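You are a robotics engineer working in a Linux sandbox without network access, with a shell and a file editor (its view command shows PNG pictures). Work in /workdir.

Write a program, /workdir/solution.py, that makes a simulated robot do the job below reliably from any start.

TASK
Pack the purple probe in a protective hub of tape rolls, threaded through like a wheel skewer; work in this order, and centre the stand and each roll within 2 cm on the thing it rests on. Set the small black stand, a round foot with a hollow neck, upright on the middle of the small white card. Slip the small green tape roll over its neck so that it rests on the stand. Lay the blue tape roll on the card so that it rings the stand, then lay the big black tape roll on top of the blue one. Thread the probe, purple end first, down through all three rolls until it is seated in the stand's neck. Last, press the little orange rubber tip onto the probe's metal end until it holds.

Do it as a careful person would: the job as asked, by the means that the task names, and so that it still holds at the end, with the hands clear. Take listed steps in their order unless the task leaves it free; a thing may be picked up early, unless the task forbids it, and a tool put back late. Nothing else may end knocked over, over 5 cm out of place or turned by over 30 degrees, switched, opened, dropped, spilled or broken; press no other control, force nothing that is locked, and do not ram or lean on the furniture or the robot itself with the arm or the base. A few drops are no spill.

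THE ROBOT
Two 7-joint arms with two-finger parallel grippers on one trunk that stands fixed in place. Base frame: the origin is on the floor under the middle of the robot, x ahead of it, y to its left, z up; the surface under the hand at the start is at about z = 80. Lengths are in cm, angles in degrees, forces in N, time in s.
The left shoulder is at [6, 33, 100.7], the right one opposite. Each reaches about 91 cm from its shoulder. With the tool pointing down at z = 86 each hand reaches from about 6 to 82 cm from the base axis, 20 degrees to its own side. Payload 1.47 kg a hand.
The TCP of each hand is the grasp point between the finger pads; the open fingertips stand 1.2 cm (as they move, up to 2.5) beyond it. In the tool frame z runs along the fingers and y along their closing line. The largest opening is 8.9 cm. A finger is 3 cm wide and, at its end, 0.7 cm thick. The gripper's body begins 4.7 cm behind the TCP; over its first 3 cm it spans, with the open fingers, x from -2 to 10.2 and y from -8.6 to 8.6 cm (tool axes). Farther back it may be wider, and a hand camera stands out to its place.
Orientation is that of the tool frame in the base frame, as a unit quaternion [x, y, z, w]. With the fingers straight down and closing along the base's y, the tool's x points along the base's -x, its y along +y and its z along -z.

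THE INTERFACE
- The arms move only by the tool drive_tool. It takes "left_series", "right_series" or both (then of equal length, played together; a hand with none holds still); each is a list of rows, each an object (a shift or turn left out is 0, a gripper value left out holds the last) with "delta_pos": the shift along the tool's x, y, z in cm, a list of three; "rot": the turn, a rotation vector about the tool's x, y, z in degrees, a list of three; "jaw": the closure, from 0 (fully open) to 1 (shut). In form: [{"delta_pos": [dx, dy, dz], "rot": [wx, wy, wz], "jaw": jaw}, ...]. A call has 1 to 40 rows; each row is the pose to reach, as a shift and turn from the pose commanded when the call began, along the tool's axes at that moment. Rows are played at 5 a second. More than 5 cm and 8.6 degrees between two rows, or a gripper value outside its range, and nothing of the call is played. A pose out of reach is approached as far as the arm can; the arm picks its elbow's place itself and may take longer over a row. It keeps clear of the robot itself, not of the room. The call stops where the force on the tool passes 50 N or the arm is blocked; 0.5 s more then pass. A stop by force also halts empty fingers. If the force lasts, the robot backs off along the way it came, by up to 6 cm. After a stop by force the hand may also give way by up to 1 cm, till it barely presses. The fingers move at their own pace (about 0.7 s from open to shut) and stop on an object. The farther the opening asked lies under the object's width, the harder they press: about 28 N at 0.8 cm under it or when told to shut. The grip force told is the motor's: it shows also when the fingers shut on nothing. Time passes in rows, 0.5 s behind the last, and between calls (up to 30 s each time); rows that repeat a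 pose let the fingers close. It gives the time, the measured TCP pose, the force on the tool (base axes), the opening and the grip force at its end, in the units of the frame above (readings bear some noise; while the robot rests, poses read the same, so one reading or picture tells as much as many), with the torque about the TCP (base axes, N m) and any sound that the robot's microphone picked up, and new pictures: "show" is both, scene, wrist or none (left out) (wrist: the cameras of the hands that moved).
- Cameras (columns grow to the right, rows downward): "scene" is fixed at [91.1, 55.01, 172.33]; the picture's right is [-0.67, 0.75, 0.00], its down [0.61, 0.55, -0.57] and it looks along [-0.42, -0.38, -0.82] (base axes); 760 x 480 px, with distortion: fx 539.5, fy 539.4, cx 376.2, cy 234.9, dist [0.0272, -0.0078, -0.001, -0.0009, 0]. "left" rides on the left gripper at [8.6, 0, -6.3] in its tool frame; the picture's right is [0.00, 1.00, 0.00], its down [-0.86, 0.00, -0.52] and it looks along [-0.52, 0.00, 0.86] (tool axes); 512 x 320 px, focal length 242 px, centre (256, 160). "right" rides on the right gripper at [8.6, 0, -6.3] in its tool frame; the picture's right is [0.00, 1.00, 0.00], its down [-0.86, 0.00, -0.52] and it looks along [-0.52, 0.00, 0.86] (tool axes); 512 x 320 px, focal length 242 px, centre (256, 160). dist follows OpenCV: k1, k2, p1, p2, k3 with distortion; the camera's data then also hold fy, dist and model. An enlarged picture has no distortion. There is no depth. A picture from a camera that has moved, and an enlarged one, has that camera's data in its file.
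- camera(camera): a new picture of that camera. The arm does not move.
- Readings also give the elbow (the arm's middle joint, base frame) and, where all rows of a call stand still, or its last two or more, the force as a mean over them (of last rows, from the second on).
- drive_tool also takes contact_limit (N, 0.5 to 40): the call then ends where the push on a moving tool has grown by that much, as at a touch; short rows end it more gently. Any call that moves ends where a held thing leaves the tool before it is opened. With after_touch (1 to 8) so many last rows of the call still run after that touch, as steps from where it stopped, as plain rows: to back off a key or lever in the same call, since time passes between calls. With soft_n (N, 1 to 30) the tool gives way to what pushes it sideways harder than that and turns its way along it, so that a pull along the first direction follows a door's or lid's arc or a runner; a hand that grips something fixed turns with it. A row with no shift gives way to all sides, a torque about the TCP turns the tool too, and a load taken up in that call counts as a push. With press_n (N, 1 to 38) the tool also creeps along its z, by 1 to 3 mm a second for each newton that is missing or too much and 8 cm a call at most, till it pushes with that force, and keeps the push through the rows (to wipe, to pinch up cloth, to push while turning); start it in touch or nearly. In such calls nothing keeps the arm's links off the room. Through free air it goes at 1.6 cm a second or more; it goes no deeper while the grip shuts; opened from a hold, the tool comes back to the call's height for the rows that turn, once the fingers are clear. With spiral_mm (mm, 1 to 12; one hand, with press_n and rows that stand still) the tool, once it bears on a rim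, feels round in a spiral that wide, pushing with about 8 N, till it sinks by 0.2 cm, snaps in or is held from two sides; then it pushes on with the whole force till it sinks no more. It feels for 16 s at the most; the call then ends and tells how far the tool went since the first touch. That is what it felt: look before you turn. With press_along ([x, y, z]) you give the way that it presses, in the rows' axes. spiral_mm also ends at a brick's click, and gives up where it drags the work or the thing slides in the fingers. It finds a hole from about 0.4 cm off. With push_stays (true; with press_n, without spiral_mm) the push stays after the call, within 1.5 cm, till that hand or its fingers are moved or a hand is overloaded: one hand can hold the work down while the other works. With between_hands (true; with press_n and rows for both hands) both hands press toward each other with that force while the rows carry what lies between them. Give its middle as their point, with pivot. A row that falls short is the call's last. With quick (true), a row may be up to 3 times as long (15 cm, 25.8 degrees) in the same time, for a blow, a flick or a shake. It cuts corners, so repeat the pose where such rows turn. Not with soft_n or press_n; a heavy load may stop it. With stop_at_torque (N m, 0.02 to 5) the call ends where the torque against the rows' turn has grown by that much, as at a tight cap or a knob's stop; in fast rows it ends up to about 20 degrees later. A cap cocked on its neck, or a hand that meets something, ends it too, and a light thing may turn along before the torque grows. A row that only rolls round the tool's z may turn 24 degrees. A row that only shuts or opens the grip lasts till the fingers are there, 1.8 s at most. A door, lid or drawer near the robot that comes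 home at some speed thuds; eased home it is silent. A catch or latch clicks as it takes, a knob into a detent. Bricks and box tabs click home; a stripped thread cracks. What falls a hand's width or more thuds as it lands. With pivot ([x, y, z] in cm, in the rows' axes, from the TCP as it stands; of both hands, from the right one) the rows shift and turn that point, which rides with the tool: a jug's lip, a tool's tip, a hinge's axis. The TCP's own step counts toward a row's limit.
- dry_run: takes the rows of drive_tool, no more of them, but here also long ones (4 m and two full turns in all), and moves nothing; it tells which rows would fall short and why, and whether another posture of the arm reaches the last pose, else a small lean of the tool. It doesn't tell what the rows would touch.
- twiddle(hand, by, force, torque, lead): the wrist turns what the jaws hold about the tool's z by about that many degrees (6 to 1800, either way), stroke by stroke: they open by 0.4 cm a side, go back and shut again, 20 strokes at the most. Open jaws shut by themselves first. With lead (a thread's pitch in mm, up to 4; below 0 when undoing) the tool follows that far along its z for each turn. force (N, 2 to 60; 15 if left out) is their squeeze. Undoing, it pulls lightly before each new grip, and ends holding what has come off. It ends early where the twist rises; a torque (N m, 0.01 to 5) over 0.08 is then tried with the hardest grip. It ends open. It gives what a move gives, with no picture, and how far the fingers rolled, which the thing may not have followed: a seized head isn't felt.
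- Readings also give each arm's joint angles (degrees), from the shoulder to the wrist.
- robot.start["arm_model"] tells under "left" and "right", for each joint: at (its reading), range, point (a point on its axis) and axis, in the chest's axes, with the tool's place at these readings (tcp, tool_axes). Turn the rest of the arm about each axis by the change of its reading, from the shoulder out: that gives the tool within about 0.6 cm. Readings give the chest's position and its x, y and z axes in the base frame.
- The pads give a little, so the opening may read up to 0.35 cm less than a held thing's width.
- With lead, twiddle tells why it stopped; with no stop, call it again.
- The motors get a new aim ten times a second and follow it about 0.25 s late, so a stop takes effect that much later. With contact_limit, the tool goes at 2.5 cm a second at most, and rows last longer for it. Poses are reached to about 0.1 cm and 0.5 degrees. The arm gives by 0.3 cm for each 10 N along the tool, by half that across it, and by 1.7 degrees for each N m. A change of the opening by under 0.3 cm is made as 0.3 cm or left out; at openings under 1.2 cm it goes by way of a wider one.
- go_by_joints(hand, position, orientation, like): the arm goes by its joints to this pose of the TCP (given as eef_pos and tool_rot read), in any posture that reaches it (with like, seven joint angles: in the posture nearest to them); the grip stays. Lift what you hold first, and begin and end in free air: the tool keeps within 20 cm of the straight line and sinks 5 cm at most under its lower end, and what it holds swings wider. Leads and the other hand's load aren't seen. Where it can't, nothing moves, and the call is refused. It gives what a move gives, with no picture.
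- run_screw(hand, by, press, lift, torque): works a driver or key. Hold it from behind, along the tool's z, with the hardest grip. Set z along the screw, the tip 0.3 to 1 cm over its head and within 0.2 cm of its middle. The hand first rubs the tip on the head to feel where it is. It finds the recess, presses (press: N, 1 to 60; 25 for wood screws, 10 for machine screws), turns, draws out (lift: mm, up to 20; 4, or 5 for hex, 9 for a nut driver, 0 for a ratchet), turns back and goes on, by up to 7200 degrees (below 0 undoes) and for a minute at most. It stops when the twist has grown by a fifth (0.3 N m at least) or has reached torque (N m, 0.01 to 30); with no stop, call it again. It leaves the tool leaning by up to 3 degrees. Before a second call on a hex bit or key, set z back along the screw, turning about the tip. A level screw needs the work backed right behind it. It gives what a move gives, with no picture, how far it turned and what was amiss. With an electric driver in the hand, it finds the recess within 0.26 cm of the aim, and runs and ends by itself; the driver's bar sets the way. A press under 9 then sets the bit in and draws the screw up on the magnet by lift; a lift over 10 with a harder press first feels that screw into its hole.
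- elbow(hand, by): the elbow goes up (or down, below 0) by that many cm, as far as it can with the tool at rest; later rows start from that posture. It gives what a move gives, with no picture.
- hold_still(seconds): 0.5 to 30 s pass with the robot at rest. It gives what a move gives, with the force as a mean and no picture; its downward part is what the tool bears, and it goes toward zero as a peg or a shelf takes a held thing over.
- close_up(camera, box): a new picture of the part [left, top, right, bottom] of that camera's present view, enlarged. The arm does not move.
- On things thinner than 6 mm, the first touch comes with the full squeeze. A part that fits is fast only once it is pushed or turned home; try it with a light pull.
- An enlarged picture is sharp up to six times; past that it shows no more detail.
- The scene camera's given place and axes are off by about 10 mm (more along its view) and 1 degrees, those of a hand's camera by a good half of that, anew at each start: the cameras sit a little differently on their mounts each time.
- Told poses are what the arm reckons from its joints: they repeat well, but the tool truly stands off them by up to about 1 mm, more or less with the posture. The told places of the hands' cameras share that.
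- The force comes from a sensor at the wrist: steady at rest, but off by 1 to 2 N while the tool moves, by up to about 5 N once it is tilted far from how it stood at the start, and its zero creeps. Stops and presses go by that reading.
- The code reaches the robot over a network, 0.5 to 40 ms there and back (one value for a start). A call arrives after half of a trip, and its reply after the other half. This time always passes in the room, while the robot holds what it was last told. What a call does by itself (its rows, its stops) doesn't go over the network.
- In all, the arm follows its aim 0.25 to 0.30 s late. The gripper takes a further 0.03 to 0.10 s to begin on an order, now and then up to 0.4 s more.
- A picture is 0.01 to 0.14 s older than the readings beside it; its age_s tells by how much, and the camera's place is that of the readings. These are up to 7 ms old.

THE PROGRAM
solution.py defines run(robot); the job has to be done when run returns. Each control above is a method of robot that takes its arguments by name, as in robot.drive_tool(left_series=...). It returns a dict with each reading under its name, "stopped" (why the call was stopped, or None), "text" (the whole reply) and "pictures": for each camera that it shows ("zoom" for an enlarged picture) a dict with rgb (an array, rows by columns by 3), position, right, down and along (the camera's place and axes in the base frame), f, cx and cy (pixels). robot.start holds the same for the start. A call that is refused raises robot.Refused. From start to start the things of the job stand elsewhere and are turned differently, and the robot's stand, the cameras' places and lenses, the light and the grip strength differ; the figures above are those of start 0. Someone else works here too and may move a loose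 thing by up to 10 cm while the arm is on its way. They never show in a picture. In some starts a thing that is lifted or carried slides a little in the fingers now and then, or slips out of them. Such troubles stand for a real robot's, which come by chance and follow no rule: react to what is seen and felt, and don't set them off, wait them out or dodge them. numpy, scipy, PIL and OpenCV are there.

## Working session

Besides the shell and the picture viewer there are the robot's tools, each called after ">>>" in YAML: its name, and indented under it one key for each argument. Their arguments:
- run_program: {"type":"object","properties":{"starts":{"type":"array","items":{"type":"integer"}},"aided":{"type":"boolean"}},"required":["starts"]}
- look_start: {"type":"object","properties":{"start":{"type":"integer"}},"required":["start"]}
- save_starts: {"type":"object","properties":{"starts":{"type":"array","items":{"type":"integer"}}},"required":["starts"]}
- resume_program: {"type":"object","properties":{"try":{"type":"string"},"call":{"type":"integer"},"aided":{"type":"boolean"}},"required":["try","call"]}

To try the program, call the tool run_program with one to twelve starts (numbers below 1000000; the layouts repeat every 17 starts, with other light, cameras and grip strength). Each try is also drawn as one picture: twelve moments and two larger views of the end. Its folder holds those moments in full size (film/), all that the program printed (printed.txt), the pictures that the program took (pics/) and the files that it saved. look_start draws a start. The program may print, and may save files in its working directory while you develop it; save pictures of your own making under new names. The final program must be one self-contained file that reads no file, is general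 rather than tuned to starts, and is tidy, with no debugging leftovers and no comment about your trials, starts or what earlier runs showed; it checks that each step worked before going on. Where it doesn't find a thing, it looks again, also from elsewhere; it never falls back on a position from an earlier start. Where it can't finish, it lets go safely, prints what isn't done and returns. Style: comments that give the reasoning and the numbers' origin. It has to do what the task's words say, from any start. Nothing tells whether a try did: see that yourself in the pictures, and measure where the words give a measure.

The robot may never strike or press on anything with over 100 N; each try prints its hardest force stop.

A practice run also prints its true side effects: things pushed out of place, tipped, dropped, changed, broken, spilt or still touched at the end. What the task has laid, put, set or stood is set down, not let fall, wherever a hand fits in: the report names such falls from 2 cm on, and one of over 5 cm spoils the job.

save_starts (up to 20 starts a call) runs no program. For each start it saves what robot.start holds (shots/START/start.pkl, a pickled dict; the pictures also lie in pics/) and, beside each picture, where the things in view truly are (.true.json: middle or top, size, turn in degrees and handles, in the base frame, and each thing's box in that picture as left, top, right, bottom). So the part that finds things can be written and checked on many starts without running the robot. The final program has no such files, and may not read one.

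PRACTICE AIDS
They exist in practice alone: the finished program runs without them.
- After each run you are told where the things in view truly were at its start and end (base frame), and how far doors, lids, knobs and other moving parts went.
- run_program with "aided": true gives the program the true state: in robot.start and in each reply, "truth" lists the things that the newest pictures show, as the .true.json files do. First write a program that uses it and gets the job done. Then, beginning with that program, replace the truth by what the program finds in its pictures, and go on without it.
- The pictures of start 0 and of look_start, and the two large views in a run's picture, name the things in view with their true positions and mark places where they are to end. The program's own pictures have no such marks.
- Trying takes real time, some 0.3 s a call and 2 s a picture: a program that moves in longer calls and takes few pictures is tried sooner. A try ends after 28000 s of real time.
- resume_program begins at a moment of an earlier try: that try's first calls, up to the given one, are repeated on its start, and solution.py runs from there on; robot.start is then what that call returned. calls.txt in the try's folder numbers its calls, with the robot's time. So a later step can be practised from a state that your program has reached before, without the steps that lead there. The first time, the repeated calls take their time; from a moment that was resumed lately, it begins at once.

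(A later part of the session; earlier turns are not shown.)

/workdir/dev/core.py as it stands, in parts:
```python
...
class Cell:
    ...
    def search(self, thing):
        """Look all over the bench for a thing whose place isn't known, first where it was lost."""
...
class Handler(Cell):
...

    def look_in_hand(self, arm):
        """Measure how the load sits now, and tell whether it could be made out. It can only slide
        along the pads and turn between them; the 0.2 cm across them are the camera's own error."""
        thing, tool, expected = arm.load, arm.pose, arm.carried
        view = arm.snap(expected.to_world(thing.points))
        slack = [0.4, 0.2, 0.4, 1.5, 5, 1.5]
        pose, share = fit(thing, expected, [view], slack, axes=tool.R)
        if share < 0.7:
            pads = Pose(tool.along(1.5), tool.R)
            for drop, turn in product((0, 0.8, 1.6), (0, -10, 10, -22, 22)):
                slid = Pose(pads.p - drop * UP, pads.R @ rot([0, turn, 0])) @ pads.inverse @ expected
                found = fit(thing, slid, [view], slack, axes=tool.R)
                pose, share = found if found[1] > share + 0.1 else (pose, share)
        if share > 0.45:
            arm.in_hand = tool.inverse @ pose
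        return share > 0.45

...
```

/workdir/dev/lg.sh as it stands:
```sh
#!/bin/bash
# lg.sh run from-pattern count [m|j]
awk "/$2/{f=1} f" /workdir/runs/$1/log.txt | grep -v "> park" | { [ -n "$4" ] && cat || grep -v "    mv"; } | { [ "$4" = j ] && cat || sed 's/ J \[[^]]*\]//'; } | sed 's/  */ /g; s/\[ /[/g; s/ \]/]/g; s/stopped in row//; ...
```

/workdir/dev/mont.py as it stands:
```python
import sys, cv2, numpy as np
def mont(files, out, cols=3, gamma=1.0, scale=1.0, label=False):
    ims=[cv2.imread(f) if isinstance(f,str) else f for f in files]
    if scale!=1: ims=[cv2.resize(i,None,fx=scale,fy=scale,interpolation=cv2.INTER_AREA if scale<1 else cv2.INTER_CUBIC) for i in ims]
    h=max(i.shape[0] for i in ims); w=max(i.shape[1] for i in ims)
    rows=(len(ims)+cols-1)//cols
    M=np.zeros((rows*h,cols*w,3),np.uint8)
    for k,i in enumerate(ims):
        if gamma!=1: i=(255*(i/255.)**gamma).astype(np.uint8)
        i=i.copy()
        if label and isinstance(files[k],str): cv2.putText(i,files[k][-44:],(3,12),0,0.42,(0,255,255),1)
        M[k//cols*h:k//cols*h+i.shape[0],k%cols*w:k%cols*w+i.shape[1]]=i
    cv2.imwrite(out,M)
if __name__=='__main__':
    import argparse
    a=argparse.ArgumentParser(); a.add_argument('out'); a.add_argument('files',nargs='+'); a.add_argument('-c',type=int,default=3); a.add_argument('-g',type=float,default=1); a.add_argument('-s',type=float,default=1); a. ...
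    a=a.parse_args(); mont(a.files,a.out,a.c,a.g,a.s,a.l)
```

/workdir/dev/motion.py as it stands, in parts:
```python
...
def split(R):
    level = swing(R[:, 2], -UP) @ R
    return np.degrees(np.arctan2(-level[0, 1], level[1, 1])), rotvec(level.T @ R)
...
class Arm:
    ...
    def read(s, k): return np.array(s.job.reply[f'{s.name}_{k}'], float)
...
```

>>> run_program:
  starts: [0,5,6,7,9]
  aided: true

```text
start 0: the program ran to its end; ended at 544 s after 296 calls; force stops 0; side effects: none; picture: runs/020_start0/film.png
truly, at the start (base frame, cm): probe stand middle [69.8, 9.5, 82.7], turned -131.0 degrees; test log card middle [55.7, 7.7, 80.0], turned 77.0 degrees; insulating tape middle [49.7, 24.5, 80.9], turned 8.0 degrees; masking tape middle [60.2, 51.9, 81.2], turned -163.0 degrees; duct tape middle [45.9, -38.3, 82.4], turned 58.0 degrees; touch probe middle [45.6, -10.0, 80.8], turned -90.0 degrees; probe stand well top [69.8, 9.5, 80.8], turned -131.0 degrees; rubber tip middle [63.0, -2.0, 81.1], turned -90.0 degrees; meter switch middle [71.3, -16.7, 85.7], turned to 60.0 degrees (shut 0.0, open 60.0); log button middle [68.7, -23.5, 85.2], slid to -0.0 (shut 0.0, open 0.4)
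truly, at the end (base frame, cm): probe stand middle [55.8, 7.7, 82.8], turned -137.0 degrees; test log card middle [55.7, 7.7, 80.0], turned 77.0 degrees; insulating tape middle [55.7, 7.7, 82.3], turned 11.0 degrees; masking tape middle [55.9, 7.9, 81.3], turned -66.0 degrees; duct tape middle [55.9, 8.0, 85.0], turned 71.0 degrees; touch probe middle [55.8, 7.9, 87.3], turned 176.0 degrees; probe stand well top [55.8, 7.7, 80.9], turned -137.0 degrees
truly, parts that move: meter switch turns from 0 (shut) to 60 (open) degrees: 60 at the start, 60 to 60 on the way, 60 at the end; log button slides from 0 (shut) to 4 (open) mm: -0 at the start, -0 to -0 on the way, -0 at the end; turntable turns from 0 (shut) to 90 (open) degrees: 90 at the start, 90 to 90 on the way, 90 at the end; force plate slides from 0 (shut) to 0 (open) mm: -0 at the start, -0 to -0 on the way, -0 at the end; stop knob slides from 0 (shut) to 8 (open) mm: 0 at the start, 0 to 0 on the way, 0 at the end; plus jog button slides from 0 (shut) to 4 (open) mm: -0 at the start, -0 to -0 on the way, -0 at the end; tare button slides from 0 (shut) to 4 (open) mm: -0 at the start, -0 to -0 on the way, -0 at the end; minus jog button slides from 0 (shut) to 4 (open) mm: -0 at the start, -0 to -0 on the way, -0 at the end
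set the stand on the card: done
FORCED DROP green roll at 4.8
dropped; trying again
slip the green roll over its neck: done
FORCED DROP blue roll at 5.1
dropped; trying again
lay the blue roll round the stand: not yet
lay the blue roll round the stand: done
FORCED DROP black roll at 7.6
dropped; trying again
lay the black roll on the blue one: done
FORCED DROP probe at 0.8
dropped; trying again
seat the probe in the neck: done
press the rubber tip onto the probe: done
All steps are done.

start 5: the program ran to its end; ended at 719 s after 429 calls; force stops 0; side effects: tape was dropped, not set down; picture: runs/020_start5/film.png
truly, at the start (base frame, cm): probe stand middle [69.5, -1.4, 82.7], turned 80.0 degrees; test log card middle [51.6, 3.2, 80.0], turned -73.0 degrees; insulating tape middle [62.0, 26.2, 80.9], turned 18.0 degrees; masking tape middle [47.5, 18.0, 81.2], turned -102.0 degrees; duct tape middle [47.7, -31.5, 82.4], turned -128.0 degrees; touch probe middle [45.6, -20.0, 80.8], turned -90.0 degrees; probe stand well top [69.5, -1.4, 80.8], turned 80.0 degrees; rubber tip middle [63.0, -12.0, 81.1], turned -90.0 degrees; meter switch middle [71.3, -26.7, 85.7], turned to 60.0 degrees (shut 0.0, open 60.0); log button middle [68.7, -33.5, 85.2], slid to -0.0 (shut 0.0, open 0.4); tare button middle [72.5, -31.3, 85.2], slid to -0.0 (shut 0.0, open 0.4); clear button middle [72.5, -35.7, 85.2], slid to -0.0 (shut 0.0, open 0.4); unit dial middle [71.3, -40.3, 85.7], turned to -40.0 degrees (shut -40.0, open 40.0); plus jog button middle [69.2, 27.3, 85.6], slid to -0.0 (shut 0.0, open 0.4); minus jog button middle [69.2, 31.3, 85.6], slid to -0.0 (shut 0.0, open 0.4); stop knob middle [74.3, 24.9, 87.9], slid to 0.0 (shut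 0.0, open 0.8)
truly, at the end (base frame, cm): probe stand middle [51.8, 3.2, 82.8], turned 71.0 degrees; test log card middle [51.6, 3.2, 80.0], turned -73.0 degrees; insulating tape middle [52.0, 3.2, 82.3], turned 21.0 degrees; masking tape middle [51.5, 3.1, 81.3], turned -103.0 degrees; duct tape middle [51.7, 3.4, 85.0], turned -138.0 degrees; touch probe middle [51.6, 3.2, 87.3], turned -67.0 degrees; probe stand well top [51.8, 3.2, 80.9], turned 71.0 degrees
truly, parts that move: meter switch turns from 0 (shut) to 60 (open) degrees: 60 at the start, 60 to 60 on the way, 60 at the end; log button slides from 0 (shut) to 4 (open) mm: -0 at the start, -0 to -0 on the way, -0 at the end; tare button slides from 0 (shut) to 4 (open) mm: -0 at the start, -0 to -0 on the way, -0 at the end; clear button slides from 0 (shut) to 4 (open) mm: -0 at the start, -0 to -0 on the way, -0 at the end; unit dial turns from -40 (shut) to 40 (open) degrees: -40 at the start, -40 to -40 on the way, -40 at the end; plus jog button slides from 0 (shut) to 4 (open) mm: -0 at the start, -0 to -0 on the way, -0 at the end; minus jog button slides from 0 (shut) to 4 (open) mm: -0 at the start, -0 to -0 on the way, -0 at the end; stop knob slides from 0 (shut) to 8 (open) mm: 0 at the start, 0 to 0 on the way, 0 at the end
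the stand slipped out of the fingers; trying again
the stand slipped out of the fingers; trying again
set the stand on the card: done
FORCED DROP green roll at 4.9
dropped; trying again
slip the green roll over its neck: done
FORCED DROP blue roll at 3.5
dropped; trying again
FORCED DROP black roll at 7.9
dropped; trying again
lay the black roll on the blue one: done
FORCED DROP probe at 5.8
dropped; trying again
seat the probe in the neck: not yet
the probe slipped out of the fingers; trying again
seat the probe in the neck: done
the rubber tip does not go onto the probe; trying again
press the rubber tip onto the probe: done
All steps are done.

start 6: the program ran to its end; ended at 888 s after 440 calls; force stops 0; side effects: none; picture: runs/020_start6/film.png
truly, at the start (base frame, cm): probe stand middle [66.1, 2.2, 82.7], turned 19.0 degrees; test log card middle [44.3, -7.4, 80.0], turned -172.0 degrees; insulating tape middle [48.5, 12.3, 80.9], turned 50.0 degrees; masking tape middle [50.6, 27.4, 81.2], turned 67.0 degrees; duct tape middle [38.9, -46.9, 82.4], turned 94.0 degrees; touch probe middle [40.6, -15.0, 80.8], turned -90.0 degrees; probe stand well top [66.1, 2.2, 80.8], turned 19.0 degrees; rubber tip middle [58.0, -7.0, 81.1], turned -90.0 degrees; meter switch middle [66.3, -21.7, 85.7], turned to 60.0 degrees (shut 0.0, open 60.0); log button middle [63.7, -28.5, 85.2], slid to -0.0 (shut 0.0, open 0.4); plus jog button middle [64.2, 32.3, 85.6], slid to -0.0 (shut 0.0, open 0.4); tare button middle [67.5, -26.3, 85.2], slid to -0.0 (shut 0.0, open 0.4); clear button middle [67.5, -30.7, 85.2], slid to -0.0 (shut 0.0, open 0.4); minus jog button middle [64.2, 36.3, 85.6], slid to -0.0 (shut 0.0, open 0.4); stop knob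 middle [69.3, 29.9, 87.9], slid to 0.0 (shut 0.0, open 0.8); unit dial middle [66.3, -35.3, 85.7], turned to -40.0 degrees (shut -40.0, open 40.0)
truly, at the end (base frame, cm): probe stand middle [42.2, -1.5, 82.8], turned 23.0 degrees; test log card middle [44.3, -7.4, 80.0], turned -172.0 degrees; insulating tape middle [42.0, -1.3, 82.3], turned 65.0 degrees; masking tape middle [42.4, -1.9, 81.3], turned 29.0 degrees; duct tape middle [41.4, 0.8, 85.2], turned 94.0 degrees; touch probe middle [41.1, 11.2, 80.8], turned 149.0 degrees; probe stand well top [42.2, -1.5, 80.8], turned 23.0 degrees; go button middle [64.2, 48.7, 85.6], slid to -0.0 (shut 0.0, open 0.4); home button middle [64.2, 44.7, 85.6], slid to -0.0 (shut 0.0, open 0.4); sweep button middle [64.2, 40.7, 85.6], slid to -0.0 (shut 0.0, open 0.4); minus jog button middle [64.2, 36.3, 85.6], slid to -0.0 (shut 0.0, open 0.4); 100 g test weight middle [64.0, -52.5, 82.6], turned -90.0 degrees; 50 g test weight middle [64.0, -49.1, 82.2], turned -90.0 degrees; 20 g test weight middle [64.0, -46.3, 81.9], turned -90.0 degrees; 200 g test weight middle [64.0, -56.5, 83.1], turned -90.0 degrees; plus jog button middle [64.2, 32.3, 85.6], slid to -0.0 (shut 0.0, open 0.4)
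truly, parts that move: meter switch turns from 0 (shut) to 60 (open) degrees: 60 at the start, 60 to 60 on the way, 60 at the end; log button slides from 0 (shut) to 4 (open) mm: -0 at the start, -0 to -0 on the way, -0 at the end; plus jog button slides from 0 (shut) to 4 (open) mm: -0 at the start, -0 to -0 on the way, -0 at the end; tare button slides from 0 (shut) to 4 (open) mm: -0 at the start, -0 to -0 on the way, -0 at the end; clear button slides from 0 (shut) to 4 (open) mm: -0 at the start, -0 to -0 on the way, -0 at the end; minus jog button slides from 0 (shut) to 4 (open) mm: -0 at the start, -0 to -0 on the way, -0 at the end; stop knob slides from 0 (shut) to 8 (open) mm: 0 at the start, 0 to 0 on the way, 0 at the end; unit dial turns from -40 (shut) to 40 (open) degrees: -40 at the start, -40 to -40 on the way, -40 at the end
set the stand on the card: done
FORCED DROP green roll at 4.5
dropped; trying again
slip the green roll over its neck: done
FORCED DROP blue roll at 2.7
dropped; trying again
lay the blue roll round the stand: done
FORCED DROP black roll at 7.2
dropped; trying again
lay the black roll on the blue one: done
seat the probe in the neck: not yet
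FORCED DROP probe at 4.0
dropped; trying again
seat the probe in the neck: not yet
the probe slipped out of the fingers; trying again
the stand is not where it was; trying again
Stopped: the stand is nowhere to be seen.
Not done: set the stand on the card; slip the green roll over its neck; lay the blue roll round the stand; seat the probe in the neck; press the rubber tip onto the probe.

start 7: the program ran to its end; ended at 216 s after 115 calls; force stops 0; side effects: insulating tape tipped; picture: runs/020_start7/film.png
truly, at the start (base frame, cm): probe stand middle [62.0, 6.7, 82.7], turned 70.0 degrees; test log card middle [41.4, -2.7, 80.0], turned -73.0 degrees; insulating tape middle [46.2, 16.0, 80.9], turned -137.0 degrees; masking tape middle [44.0, 35.7, 81.2], turned 147.0 degrees; duct tape middle [50.1, -46.1, 82.4], turned -144.0 degrees; touch probe middle [40.6, -20.0, 80.8], turned -90.0 degrees; probe stand well top [62.0, 6.7, 80.8], turned 70.0 degrees; plus jog button middle [64.2, 27.3, 85.6], slid to -0.0 (shut 0.0, open 0.4); minus jog button middle [64.2, 31.3, 85.6], slid to -0.0 (shut 0.0, open 0.4); sweep button middle [64.2, 35.7, 85.6], slid to -0.0 (shut 0.0, open 0.4); stop knob middle [69.3, 24.9, 87.9], slid to 0.0 (shut 0.0, open 0.8); rubber tip middle [58.0, -12.0, 81.1], turned -90.0 degrees; speed dial middle [68.9, 37.3, 86.1], turned to 40.0 degrees (shut -40.0, open 40.0); angle dial middle [73.1, 30.7, 86.1], turned to 120.0 degrees (shut -120.0, open 120.0); meter switch middle [66.3, -26.7, 85.7], turned to 60.0 degrees (shut 0.0, open 60.0); log button middle [63.7, -33.5, 85.2], slid to -0.0 (shut 0.0, open 0.4)
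truly, at the end (base frame, cm): probe stand middle [41.5, -2.6, 82.8], turned 76.0 degrees; test log card middle [41.4, -2.7, 80.0], turned -73.0 degrees; insulating tape middle [41.1, -2.6, 82.3], turned -140.0 degrees; masking tape middle [40.8, -2.1, 81.9], turned 144.0 degrees; duct tape middle [50.1, -46.1, 82.4], turned -144.0 degrees; touch probe middle [40.6, -20.0, 80.8], turned -90.0 degrees; probe stand well top [41.5, -2.6, 80.9], turned 76.0 degrees; go button middle [64.2, 43.7, 85.6], slid to -0.0 (shut 0.0, open 0.4); home button middle [64.2, 39.7, 85.6], slid to -0.0 (shut 0.0, open 0.4); sweep button middle [64.2, 35.7, 85.6], slid to -0.0 (shut 0.0, open 0.4); 20 g test weight middle [64.0, -51.3, 81.9], turned -90.0 degrees; 50 g test weight middle [64.0, -54.1, 82.2], turned -90.0 degrees; log button middle [63.7, -33.5, 85.2], slid to -0.0 (shut 0.0, open 0.4); unit dial middle [66.3, -40.3, 85.7], turned to -40.0 degrees (shut -40.0, open 40.0); 100 g test weight middle [64.0, -57.5, 82.6], turned -90.0 degrees; minus jog button middle [64.2, 31.3, 85.6], slid to -0.0 (shut 0.0, open 0.4)
truly, parts that move: plus jog button slides from 0 (shut) to 4 (open) mm: -0 at the start, -0 to -0 on the way, -0 at the end; minus jog button slides from 0 (shut) to 4 (open) mm: -0 at the start, -0 to -0 on the way, -0 at the end; sweep button slides from 0 (shut) to 4 (open) mm: -0 at the start, -0 to -0 on the way, -0 at the end; stop knob slides from 0 (shut) to 8 (open) mm: 0 at the start, 0 to 0 on the way, 0 at the end; speed dial turns from -40 (shut) to 40 (open) degrees: 40 at the start, 40 to 40 on the way, 40 at the end; angle dial turns from -120 (shut) to 120 (open) degrees: 120 at the start, 120 to 120 on the way, 120 at the end; meter switch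 turns from 0 (shut) to 60 (open) degrees: 60 at the start, 60 to 60 on the way, 60 at the end; log button slides from 0 (shut) to 4 (open) mm: -0 at the start, -0 to -0 on the way, -0 at the end
set the stand on the card: done
FORCED DROP green roll at 2.5
dropped; trying again
slip the green roll over its neck: done
FORCED DROP blue roll at 3.0
dropped; trying again
Stopped: no hand gets at the green roll.
Not done: lay the blue roll round the stand; lay the black roll on the blue one; seat the probe in the neck; press the rubber tip onto the probe.

start 9: the program ran to its end; ended at 591 s after 308 calls; force stops 0; side effects: insulating tape tipped; picture: runs/020_start9/film.png
truly, at the start (base frame, cm): probe stand middle [66.8, 2.8, 82.7], turned -78.0 degrees; test log card middle [44.8, 9.9, 80.0], turned 121.0 degrees; insulating tape middle [53.6, 37.5, 80.9], turned -33.0 degrees; masking tape middle [38.4, 48.5, 81.2], turned 101.0 degrees; duct tape middle [50.0, -43.6, 82.4], turned 119.0 degrees; touch probe middle [40.6, -15.0, 80.8], turned -90.0 degrees; probe stand well top [66.8, 2.8, 80.8], turned -78.0 degrees; rubber tip middle [58.0, -7.0, 81.1], turned -90.0 degrees; plus jog button middle [64.2, 32.3, 85.6], slid to -0.0 (shut 0.0, open 0.4); meter switch middle [66.3, -21.7, 85.7], turned to 60.0 degrees (shut 0.0, open 60.0); minus jog button middle [64.2, 36.3, 85.6], slid to -0.0 (shut 0.0, open 0.4); stop knob middle [69.3, 29.9, 87.9], slid to 0.0 (shut 0.0, open 0.8); log button middle [63.7, -28.5, 85.2], slid to -0.0 (shut 0.0, open 0.4); sweep button middle [64.2, 40.7, 85.6], slid to -0.0 (shut 0.0, open 0.4); tare button middle [67.5, -26.3, 85.2], slid to -0.0 (shut 0.0, open 0.4); home button middle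 [64.2, 44.7, 85.6], slid to -0.0 (shut 0.0, open 0.4)
truly, at the end (base frame, cm): probe stand middle [44.9, 10.0, 82.8], turned -72.0 degrees; test log card middle [44.8, 10.0, 80.0], turned 121.0 degrees; insulating tape middle [45.0, 10.3, 82.3], turned 75.0 degrees; masking tape middle [44.7, 10.4, 81.3], turned 104.0 degrees; duct tape middle [44.9, 10.0, 85.0], turned 111.0 degrees; touch probe middle [45.0, 10.1, 87.3], turned 34.0 degrees; sweep button middle [64.2, 40.7, 85.6], slid to -0.0 (shut 0.0, open 0.4); minus jog button middle [64.2, 36.3, 85.6], slid to -0.0 (shut 0.0, open 0.4); 100 g test weight middle [64.0, -52.5, 82.6], turned -90.0 degrees; 50 g test weight middle [64.0, -49.1, 82.2], turned -90.0 degrees; 20 g test weight middle [64.0, -46.3, 81.9], turned -90.0 degrees; rubber tip middle [45.0, 10.1, 93.8], turned -94.0 degrees; 200 g test weight middle [64.0, -56.5, 83.1], turned -90.0 degrees; plus jog button middle [64.2, 32.3, 85.6], slid to -0.0 (shut 0.0, open 0.4); weight block middle [64.0, -51.9, 80.8], turned -90.0 degrees; unit dial middle [66.3, -35.3, 85.7], turned to -40.0 degrees (shut -40.0, open 40.0)
truly, parts that move: plus jog button slides from 0 (shut) to 4 (open) mm: -0 at the start, -0 to -0 on the way, -0 at the end; meter switch turns from 0 (shut) to 60 (open) degrees: 60 at the start, 60 to 60 on the way, 60 at the end; minus jog button slides from 0 (shut) to 4 (open) mm: -0 at the start, -0 to -0 on the way, -0 at the end; stop knob slides from 0 (shut) to 8 (open) mm: 0 at the start, 0 to 0 on the way, 0 at the end; log button slides from 0 (shut) to 4 (open) mm: -0 at the start, -0 to -0 on the way, -0 at the end; sweep button slides from 0 (shut) to 4 (open) mm: -0 at the start, -0 to -0 on the way,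 -0 at the end; tare button slides from 0 (shut) to 4 (open) mm: -0 at the start, -0 to -0 on the way, -0 at the end; home button slides from 0 (shut) to 4 (open) mm: -0 at the start, -0 to -0 on the way, -0 at the end
set the stand on the card: done
FORCED DROP green roll at 3.0
dropped; trying again
slip the green roll over its neck: done
FORCED DROP blue roll at 4.1
dropped; trying again
lay the blue roll round the stand: done
FORCED DROP black roll at 4.6
dropped; trying again
lay the black roll on the blue one: done
FORCED DROP probe at 1.4
dropped; trying again
seat the probe in the neck: not yet
seat the probe in the neck: done
press the rubber tip onto the probe: done
All steps are done.
```

```bash
cd /workdir/dev; ./lg.sh 020_start6 "pick probe" 400 m | grep -v "agree\|plan_yaw\|plan_grasp probe $" | cut -c1-125 > /tmp/l6.txt; grep -n "^c[0-9]* [<>]\|grasp\|FORCED" /tmp/l6.txt | head -60 | cut -c1-110
```

```text
1:c183 > pick probe 
2:c183 < plan_grasp RAISED NoRoom('there is no room for the hand')
3:c183 < pick RAISED NoRoom('there is no room for the hand')
4:c183 > set_aside probe
5:c183 > pick probe
6:c183 grasp left [35.57 -14.54 83.03] -0.6862881022361762 [0. -33. -0.] 11.0 3.2 cpu 0.8
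20:c188 > grab left probe 
25:c191 > put_down left
30:c195 > release left
33:c197 > search probe
35:c199 > examine probe 
48:c216 > pick probe 
49:c216 grasp left [40.16 10.86 82.95] 29.775717245291617 [0. -18. -0.] 8.1 4.0 cpu 0.2
57:c221 > grab left probe 
62:c224 > set_down left 
64:c224 > inspect_support left stand 
69:c227 FORCED DROP probe 4.0
71:c228 < set_down RAISED Setback('dropped')
72:c228 > search probe
76:c232 > examine probe 
88:c248 > pick probe 
89:c248 < plan_grasp RAISED NoRoom('there is no room for the hand')
90:c248 < pick RAISED NoRoom('there is no room for the hand')
91:c248 > set_aside probe
92:c248 > pick probe
93:c248 grasp right [44.2 -14.08 90.68] -259.847516962948 [-0. -10.57 -0.] 11.0 3.2 cpu 3.6
101:c253 > grab right probe 
106:c256 > put_down right
109:c258 > release right
112:c260 > search probe
116:c264 > examine probe 
128:c280 > pick probe 
129:c280 grasp left [42.45 11.43 82.95] -210.5051622273046 [-0. -18. 0.] 8.1 4.0 cpu 0.2
143:c285 > grab left probe 
148:c288 > set_down left 
150:c288 > inspect_support left stand 
153:c290 < inspect_support RAISED Setback('the probe slipped out of the fingers')
154:c290 < set_down RAISED Setback('the probe slipped out of the fingers')
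155:c290 > search probe
157:c292 > examine probe 
168:c307 > pick probe 
169:c307 grasp left [42.55 11.34 82.95] -212.2287915524418 [0. -18. 0.] 8.1 4.0 cpu 0.2
183:c312 > grab left probe 
188:c315 > set_down left 
190:c315 > inspect_support left stand 
201:c327 < inspect_support RAISED Setback('the stand is not where it was')
202:c327 < set_down RAISED Setback('the stand is not where it was')
203:c327 > put_down left
206:c329 > release left
209:c331 > search stand
217:c338 > examine stand 
317:c438 < search RAISED Stuck('the stand is nowhere to be seen')
```

```bash
cd /workdir/dev; sed -n '83,111p;150,153p;190,200p' /tmp/l6.txt; python3 - <<'EOF'
from tools import *
r='020_start6'
last=None
for f in sorted(glob.glob('../runs/%s/v*.pkl'%r)):
    T=pickle.load(open(f,'rb'))['T']
    s=str([T[k]['centre'] for k in ('probe stand','duct tape') if k in T])
    if s!=last: print(f[-8:],s); last=s
EOF
```

```text
c248 v93 examine probe q 0.89 [43.4 -9.65 87.6] tilt 67.6 ERR [-0.2 -0.15 -0.] ttilt 67
c248 v93 examine probe q 0.85 [42.81 -6.33 86.19] tilt 112.5 ERR [-0.79 3.17 -1.41] ttilt 67
c248 v93 examine probe q 0.85 [42.81 -6.32 86.2] tilt 112.4 ERR [-0.79 3.18 -1.4] ttilt 67
c248 v93 examine probe q 0.67 [43.25 -8.79 87.24] tilt 67.4 ERR [-0.35 0.71 -0.36] ttilt 67
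c248 -> True
c248 > pick probe 
c248 < plan_grasp RAISED NoRoom('there is no room for the hand')
c248 < pick RAISED NoRoom('there is no room for the hand')
c248 > set_aside probe
c248 > pick probe
c248 grasp right [44.2 -14.08 90.68] -259.847516962948 [-0. -10.57 -0.] 11.0 3.2 cpu 3.6
c249 mv r 13 [44.35 -15.6 98.92] w 3.56 F [0.6 -0.5 -0.2] 
c250 mv r 2 [44.36 -15.61 98.93] w 3.24 F [0.4 -0.2 0.1] 
c251 v94 confirm probe q 0.92 [43.42 -9.61 87.6] tilt 67.6 ERR [-0.18 -0.11 -0.] ttilt 67
c251 v94 confirm probe q 0.91 [43.44 -9.66 87.67] tilt 67.8 ERR [-0.16 -0.16 0.07] ttilt 67
c252 mv r 4 contact=5 [44.31 -14.58 93.81] w 3.24 F [0.6 -0.6 0.] 
c253 v95 confirm probe q 0.93 [43.44 -9.59 87.6] tilt 67.6 ERR [-0.16 -0.09 0.] ttilt 67
c253 v95 confirm probe q 0.93 [43.47 -9.75 87.71] tilt 67.3 ERR [-0.13 -0.25 0.11] ttilt 67
c253 > grab right probe 
c254 mv r 13 contact=5 [44.2 -14.01 90.63] w 3.24 F [0.8 -0.4 -0.4] 
c255 mv r 2 [44.23 -14.01 90.65] w 0.97 F [0.7 -0.6 -0.2] 
c256 mv r 3 [44.2 -14.02 91.66] w 0.97 F [0.6 -0.3 -0.9] 
c256 -> True
c256 > put_down right
c257 mv r 15 [46.1 9.24 86.45] w 0.97 F [0.6 -0.4 -0.5] 
c258 mv r 21 contact=3.0 [46.11 9.21 84.38] w 0.97 F [0.4 -0.6 -0.6]  10  TOUCH
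c258 > release right
c259 mv r 2 [46.11 9.21 84.41] w 2.6 F [0.4 -0.7 -0.1] 
c260 mv r 7 [50.35 6.7 91.97] w 2.6 F [0.5 -0.6 -0.5] 
c288 > inspect_support left stand 
c289 mv l 23 [42.26 11.49 87.4] w 0.0 F [0.6 -0.4 0.]  3  the held thing left the tool
c290 mv l 2 [42.26 11.47 87.42] w 4.0 F [0.7 -0.4 -0.1] 
c290 < inspect_support RAISED Setback('the probe slipped out of the fingers')
c315 > inspect_support left stand 
c316 mv l 25 [43.01 -9.84 99.32] w 1.56 F [-0.5 1.8 -1.6] 
c317 v122 confirm stand q 0.28 [44.09 -7.33 82.84] tilt 0.0 ERR [1.69 -5.53 0.04] ttilt 1
c319 v124 confirm stand q 0.30 [63.11 53.59 82.71] tilt 0.0 ERR [20.71 55.39 -0.09] ttilt 1
c320 v125 confirm stand q 0.23 [69.8 -1.82 82.71] tilt 0.0 ERR [27.4 -0.02 -0.09] ttilt 1
c321 v126 confirm stand q 0.29 [70.85 8.52 82.71] tilt 0.0 ERR [28.45 10.32 -0.09] ttilt 1
c322 mv l 3 [43. -9.74 106.38] w 1.56 F [-0.8 1.8 -1.8] 
c323 v127 confirm stand q 0.14 [44.59 -7.76 82.84] tilt 0.0 ERR [2.19 -5.96 0.04] ttilt 1
c325 v129 confirm stand q 0.36 [61.83 62.33 82.71] tilt 0.0 ERR [19.43 64.13 -0.09] ttilt 1
c326 v130 confirm stand q 0.41 [77.84 69.57 82.71] tilt 0.0 ERR [35.44 71.37 -0.09] ttilt 1
c327 v131 confirm stand q 0.24 [70.73 -1.36 82.71] tilt 0.0 ERR [28.33 0.44 -0.09] ttilt 1
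v001.pkl [[66.1, 2.2, 82.7], [38.9, -46.9, 82.4]]
v030.pkl [[61.8, 10.1, 82.7], [38.9, -46.9, 82.4]]
v035.pkl [[39.8, 0.2, 85.9], [38.9, -46.9, 82.4]]
v036.pkl [[44.3, -7.4, 82.8], [38.9, -46.9, 82.4]]
v059.pkl [[44.3, -7.4, 82.8], [37.3, -6.3, 92.1]]
v060.pkl [[44.3, -7.4, 82.8], [52.0, -2.2, 83.8]]
v064.pkl [[44.3, -7.4, 82.8], [50.0, -4.3, 95.0]]
v065.pkl [[44.3, -7.4, 82.8], [44.1, -7.4, 89.0]]
v066.pkl [[44.3, -7.4, 82.8], [44.1, -7.5, 85.0]]
v083.pkl [[44.3, -7.4, 82.8], [43.7, -7.0, 85.0]]
v096.pkl [[42.4, -1.8, 82.8], [41.6, -0.9, 84.9]]
v109.pkl [[42.4, -1.8, 82.8], [41.6, -1.0, 84.9]]
v132.pkl [[42.2, -1.5, 82.8], [41.4, 0.8, 85.2]]
```

```bash
cd /workdir/dev; ./lg.sh 020_start5 "press_on" 95 m | grep -v "agree\|plan_yaw\|plan_grasp probe $\|mv . 1 \|mv . 2 " | awk '!(/sight_probe/ && s==$2){print} {if(/sight_probe/) s=$2}' | cut -c1-125 | sed 's/rubber tip//; s/look_in_hand/lih/; s/sight_probe probe/sp/'
```

```text
c310 > press_on right 
c310 -> 135
c311 mv r 13 [51.63 3.11 98.65] w 1.6 F [1.1 0.1 -1.1] 
c312 v113 lih  q 1.00 [51.64 3.19 96.91] tilt 1.6 ERR [-0.06 0.19 -0.09] ttilt 0
c313 v114 sp q 0.96 [51.61 3.25 87.3] tilt 0.1 ERR [-0.09 0.15 -0.] ttilt 0
c318 mv r 24 contact=11 [51.64 3.19 96.42] w 1.6 F [0.4 0.3 1.3]  12  TOUCH
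c319 v115 lih  q 1.00 [51.6 3.27 94.68] tilt 0.5 ERR [-0.1 0.07 -0.12] ttilt 1
c320 v116 sp q 0.99 [51.59 3.34 87.21] tilt 0.1 ERR [-0.11 0.14 -0.09] ttilt 0
c323 mv r 24 contact=11 [51.7 3.33 96.44] w 1.6 F [0.4 0.9 1.3]  11  TOUCH
c324 v117 lih  q 1.00 [51.66 3.49 94.68] tilt 2.1 ERR [-0.14 0.19 -0.12] ttilt 1
c325 v118 sp q 0.99 [51.65 3.35 87.2] tilt 0.1 ERR [-0.05 0.15 -0.1] ttilt 0
c329 mv r 24 contact=11 [51.89 3.22 96.43] w 1.6 F [0.5 0.5 0.8]  11  TOUCH
c330 v119 lih  q 1.00 [51.75 3.34 94.69] tilt 0.5 ERR [-0.15 0.14 -0.11] ttilt 3
c331 v120 sp q 0.96 [51.63 3.3 87.21] tilt 0.0 ERR [-0.17 0.1 -0.09] ttilt 0
c334 mv r 24 contact=11 [51.88 3.25 96.42] w 1.6 F [0.6 0. 0.2]  12  TOUCH
c335 v121 lih  q 1.00 [51.81 3.39 94.7] tilt 0.2 ERR [-0.09 0.19 -0.1] ttilt 2
c336 v122 sp q 0.96 [51.62 3.35 87.22] tilt 0.1 ERR [-0.08 0.15 -0.08] ttilt 0
c339 mv r 24 contact=11 [51.79 3.28 96.45] w 1.6 F [0.3 -0.2 1.4]  11  TOUCH
c340 v123 lih  q 0.99 [51.74 3.41 94.68] tilt 1.2 ERR [-0.16 0.11 -0.12] ttilt 2
c341 v124 sp q 0.99 [51.63 3.42 87.2] tilt 0.1 ERR [-0.07 0.22 -0.1] ttilt 1
c347 mv r 24 contact=11 [51.77 3.43 96.43] w 1.6 F [0.4 0.2 0.3]  11  TOUCH
c348 v125 lih  q 1.00 [51.71 3.53 94.71] tilt 0.5 ERR [-0.09 0.13 -0.09] ttilt 2
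c349 v126 sp q 0.95 [51.65 3.33 87.23] tilt 0.0 ERR [-0.05 0.13 -0.07] ttilt 0
c352 mv r 24 contact=11 [51.93 3.2 96.44] w 1.6 F [0.7 -0.2 1.]  12  TOUCH
c353 v127 lih  q 1.00 [51.87 3.35 94.67] tilt 1.8 ERR [-0.13 0.15 -0.13] ttilt 1
c354 v128 sp q 0.99 [51.69 3.37 87.19] tilt 0.0 ERR [-0.11 0.17 -0.11] ttilt 1
c359 mv r 24 contact=11 [51.8 3.29 96.46] w 1.6 F [0.8 -0.1 0.9]  11  TOUCH
c360 v129 lih  q 0.99 [51.69 3.43 94.72] tilt 0.6 ERR [-0.11 0.13 -0.08] ttilt 3
c361 v130 sp q 0.95 [51.65 3.32 87.25] tilt 0.1 ERR [-0.05 0.12 -0.05] ttilt 0
c366 mv r 24 contact=11 [51.96 3.09 96.41] w 1.6 F [0.5 0.4 0.7]  12  TOUCH
c367 v131 lih  q 1.00 [51.87 3.26 94.62] tilt 1.5 ERR [-0.13 0.16 -0.18] ttilt 2
c368 v132 sp q 0.98 [51.62 3.36 87.14] tilt 0.1 ERR [-0.08 0.16 -0.16] ttilt 0
c371 mv r 24 contact=11 [51.68 3.35 96.46] w 1.6 F [0.4 0.2 0.8]  11  TOUCH
c372 v133 lih  q 0.99 [51.59 3.52 94.69] tilt 1.0 ERR [-0.11 0.22 -0.11] ttilt 3
c373 v134 sp q 0.96 [51.66 3.34 87.21] tilt 0.1 ERR [-0.14 0.14 -0.09] ttilt 0
c374 < press_on RAISED Setback('the  does not go onto the probe')
c374 > put_down right
c375 mv r 11 [43.37 -8.37 86.34] w 1.6 F [0.8 0. -0.5] 
c376 mv r 20 contact=3.0 [43.37 -8.36 82.76] w 1.6 F [0.6 0. 0.2]  16  TOUCH
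c376 > release right
c378 mv r 6 [43.66 -8.66 91.77] w 3.2 F [0.8 0.4 -0.4] 
c378 > search 
c379 mv r 10 [39.01 -8.17 108.09] w 3.2 F [1.3 1. -0.5] 
c380 > examine  
c384 mv r 8 [29.86 -12.65 101.99] w 3.2 F [2.8 2.1 -0.5] 
c387 mv r 7 [46.62 -16.5 104.84] w 3.2 F [1.2 0.8 -0.4] 
c390 mv r 8 [50.05 0.59 103.91] w 3.2 F [0. -0.4 0.3] 
c393 mv r 7 [33.15 3.55 100.88] w 3.2 F [2.2 1.6 -1.2] 
c395 v145 examine  q 0.96 [43.33 -8.27 81.03] tilt 2.0 ERR [0.03 0.13 -0.07] ttilt 0
c395 v145 examine  q 0.97 [43.33 -8.27 81.03] tilt 1.6 ERR [0.03 0.13 -0.07] ttilt 0
```

```bash
cd /workdir/dev; python3 - <<'EOF'
import glob,re,numpy as np
np.set_printoptions(suppress=True,precision=2)
pos=lambda s: np.array(re.search(r'\[([^]]*)\]',s).group(1).split(),float)
rows=[]
for f in sorted(glob.glob('../runs/0[12][0-9]_*/log.txt')):
    if f.split('/')[2]<'016': continue
    L=open(f).read().split('\n'); prev=None; tip=None; pr=None
    for i,l in enumerate(L):
        if 'look_in_hand rubber' in l: tip=pos(l); te=pos(l[l.index('ERR'):])
        if 'sight_probe' in l: pr=pos(l); pe=pos(l[l.index('ERR'):])
        if ' mv ' in l:
            if 'contact=11' in l:
                nxt=[x for x in L[i+1:i+4] if 'look_in_hand' in x]
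                if nxt:
                    t2=pos(nxt[0]); ok=t2[2]<94.3
                    rows.append((f.split('/')[2],ok,(pos(l)-pos(prev))[:2],(t2-pr)[:2],pos(prev)[2]-pos(l)[2]))
            prev=l
for r in rows: print(r[0][:3],r[0][9:],'OK ' if r[1] else '-- ',r[2],r[3],'%.2f'%np.hypot(*r[3]),end=' | ' if rows.__len__() and (id(r)>0) else '\n'); print()
print(np.mean([r[1] for r in rows]),np.std([r[2] for r in rows if not r[1]],axis=0))
EOF
```

```text
016 12 --  [0.09 0.13] [0.04 0.16] 0.16 | 
016 12 --  [-0.04 -0.06] [ 0.01 -0.03] 0.03 | 
016 12 OK  [0.18 0.19] [0.18 0.2 ] 0.27 | 
016 16 OK  [0.05 0.11] [-0.04  0.02] 0.04 | 
016 3 OK  [0.11 0.05] [0.11 0.  ] 0.11 | 
016 4 --  [0.09 0.05] [-0.19  0.03] 0.19 | 
016 4 OK  [0.11 0.11] [0.07 0.08] 0.11 | 
018 1 --  [0.02 0.12] [0.04 0.08] 0.09 | 
018 1 --  [0.08 0.03] [0.11 0.05] 0.12 | 
018 1 OK  [0.08 0.01] [0.05 0.04] 0.06 | 
018 12 OK  [0.07 0.05] [0.06 0.08] 0.10 | 
018 15 --  [-0.04  0.06] [-0.06  0.1 ] 0.12 | 
018 15 --  [-0.07  0.04] [-0.01 -0.01] 0.01 | 
018 15 --  [-0.03  0.06] [-0.09  0.09] 0.13 | 
018 15 OK  [0.1 0. ] [0.07 0.02] 0.07 | 
018 3 OK  [0.08 0.07] [0.14 0.12] 0.18 | 
018 8 --  [ 0.13 -0.05] [ 0.14 -0.04] 0.15 | 
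018 8 OK  [ 0.1  -0.09] [ 0.08 -0.1 ] 0.13 | 
020 0 --  [ 0.1  -0.04] [ 0.14 -0.02] 0.14 | 
020 0 --  [ 0.01 -0.06] [ 0.04 -0.06] 0.07 | 
020 0 OK  [ 0.08 -0.04] [ 0.09 -0.08] 0.12 | 
020 5 --  [0.01 0.11] [-0.01  0.02] 0.02 | 
020 5 --  [0.08 0.05] [0.07 0.15] 0.17 | 
020 5 --  [ 0.12 -0.01] [ 0.1  -0.01] 0.10 | 
020 5 --  [0.13 0.09] [0.18 0.09] 0.20 | 
020 5 --  [0.01 0.1 ] [0.12 0.06] 0.13 | 
020 5 --  [0.08 0.08] [0.08 0.11] 0.14 | 
020 5 --  [0.12 0.02] [0.22 0.02] 0.22 | 
020 5 --  [0.13 0.02] [0.   0.06] 0.06 | 
020 5 --  [0.06 0.05] [ 0.22 -0.06] 0.23 | 
020 5 --  [0.02 0.04] [-0.03  0.16] 0.16 | 
020 5 --  [0.15 0.07] [0.08 0.02] 0.08 | 
020 5 --  [0.07 0.02] [0.07 0.1 ] 0.12 | 
020 5 OK  [ 0.05 -0.01] [0.03 0.03] 0.04 | 
020 9 OK  [0.11 0.1 ] [0.06 0.08] 0.10 | 
0.34285714285714286 [0.06 0.05]
```

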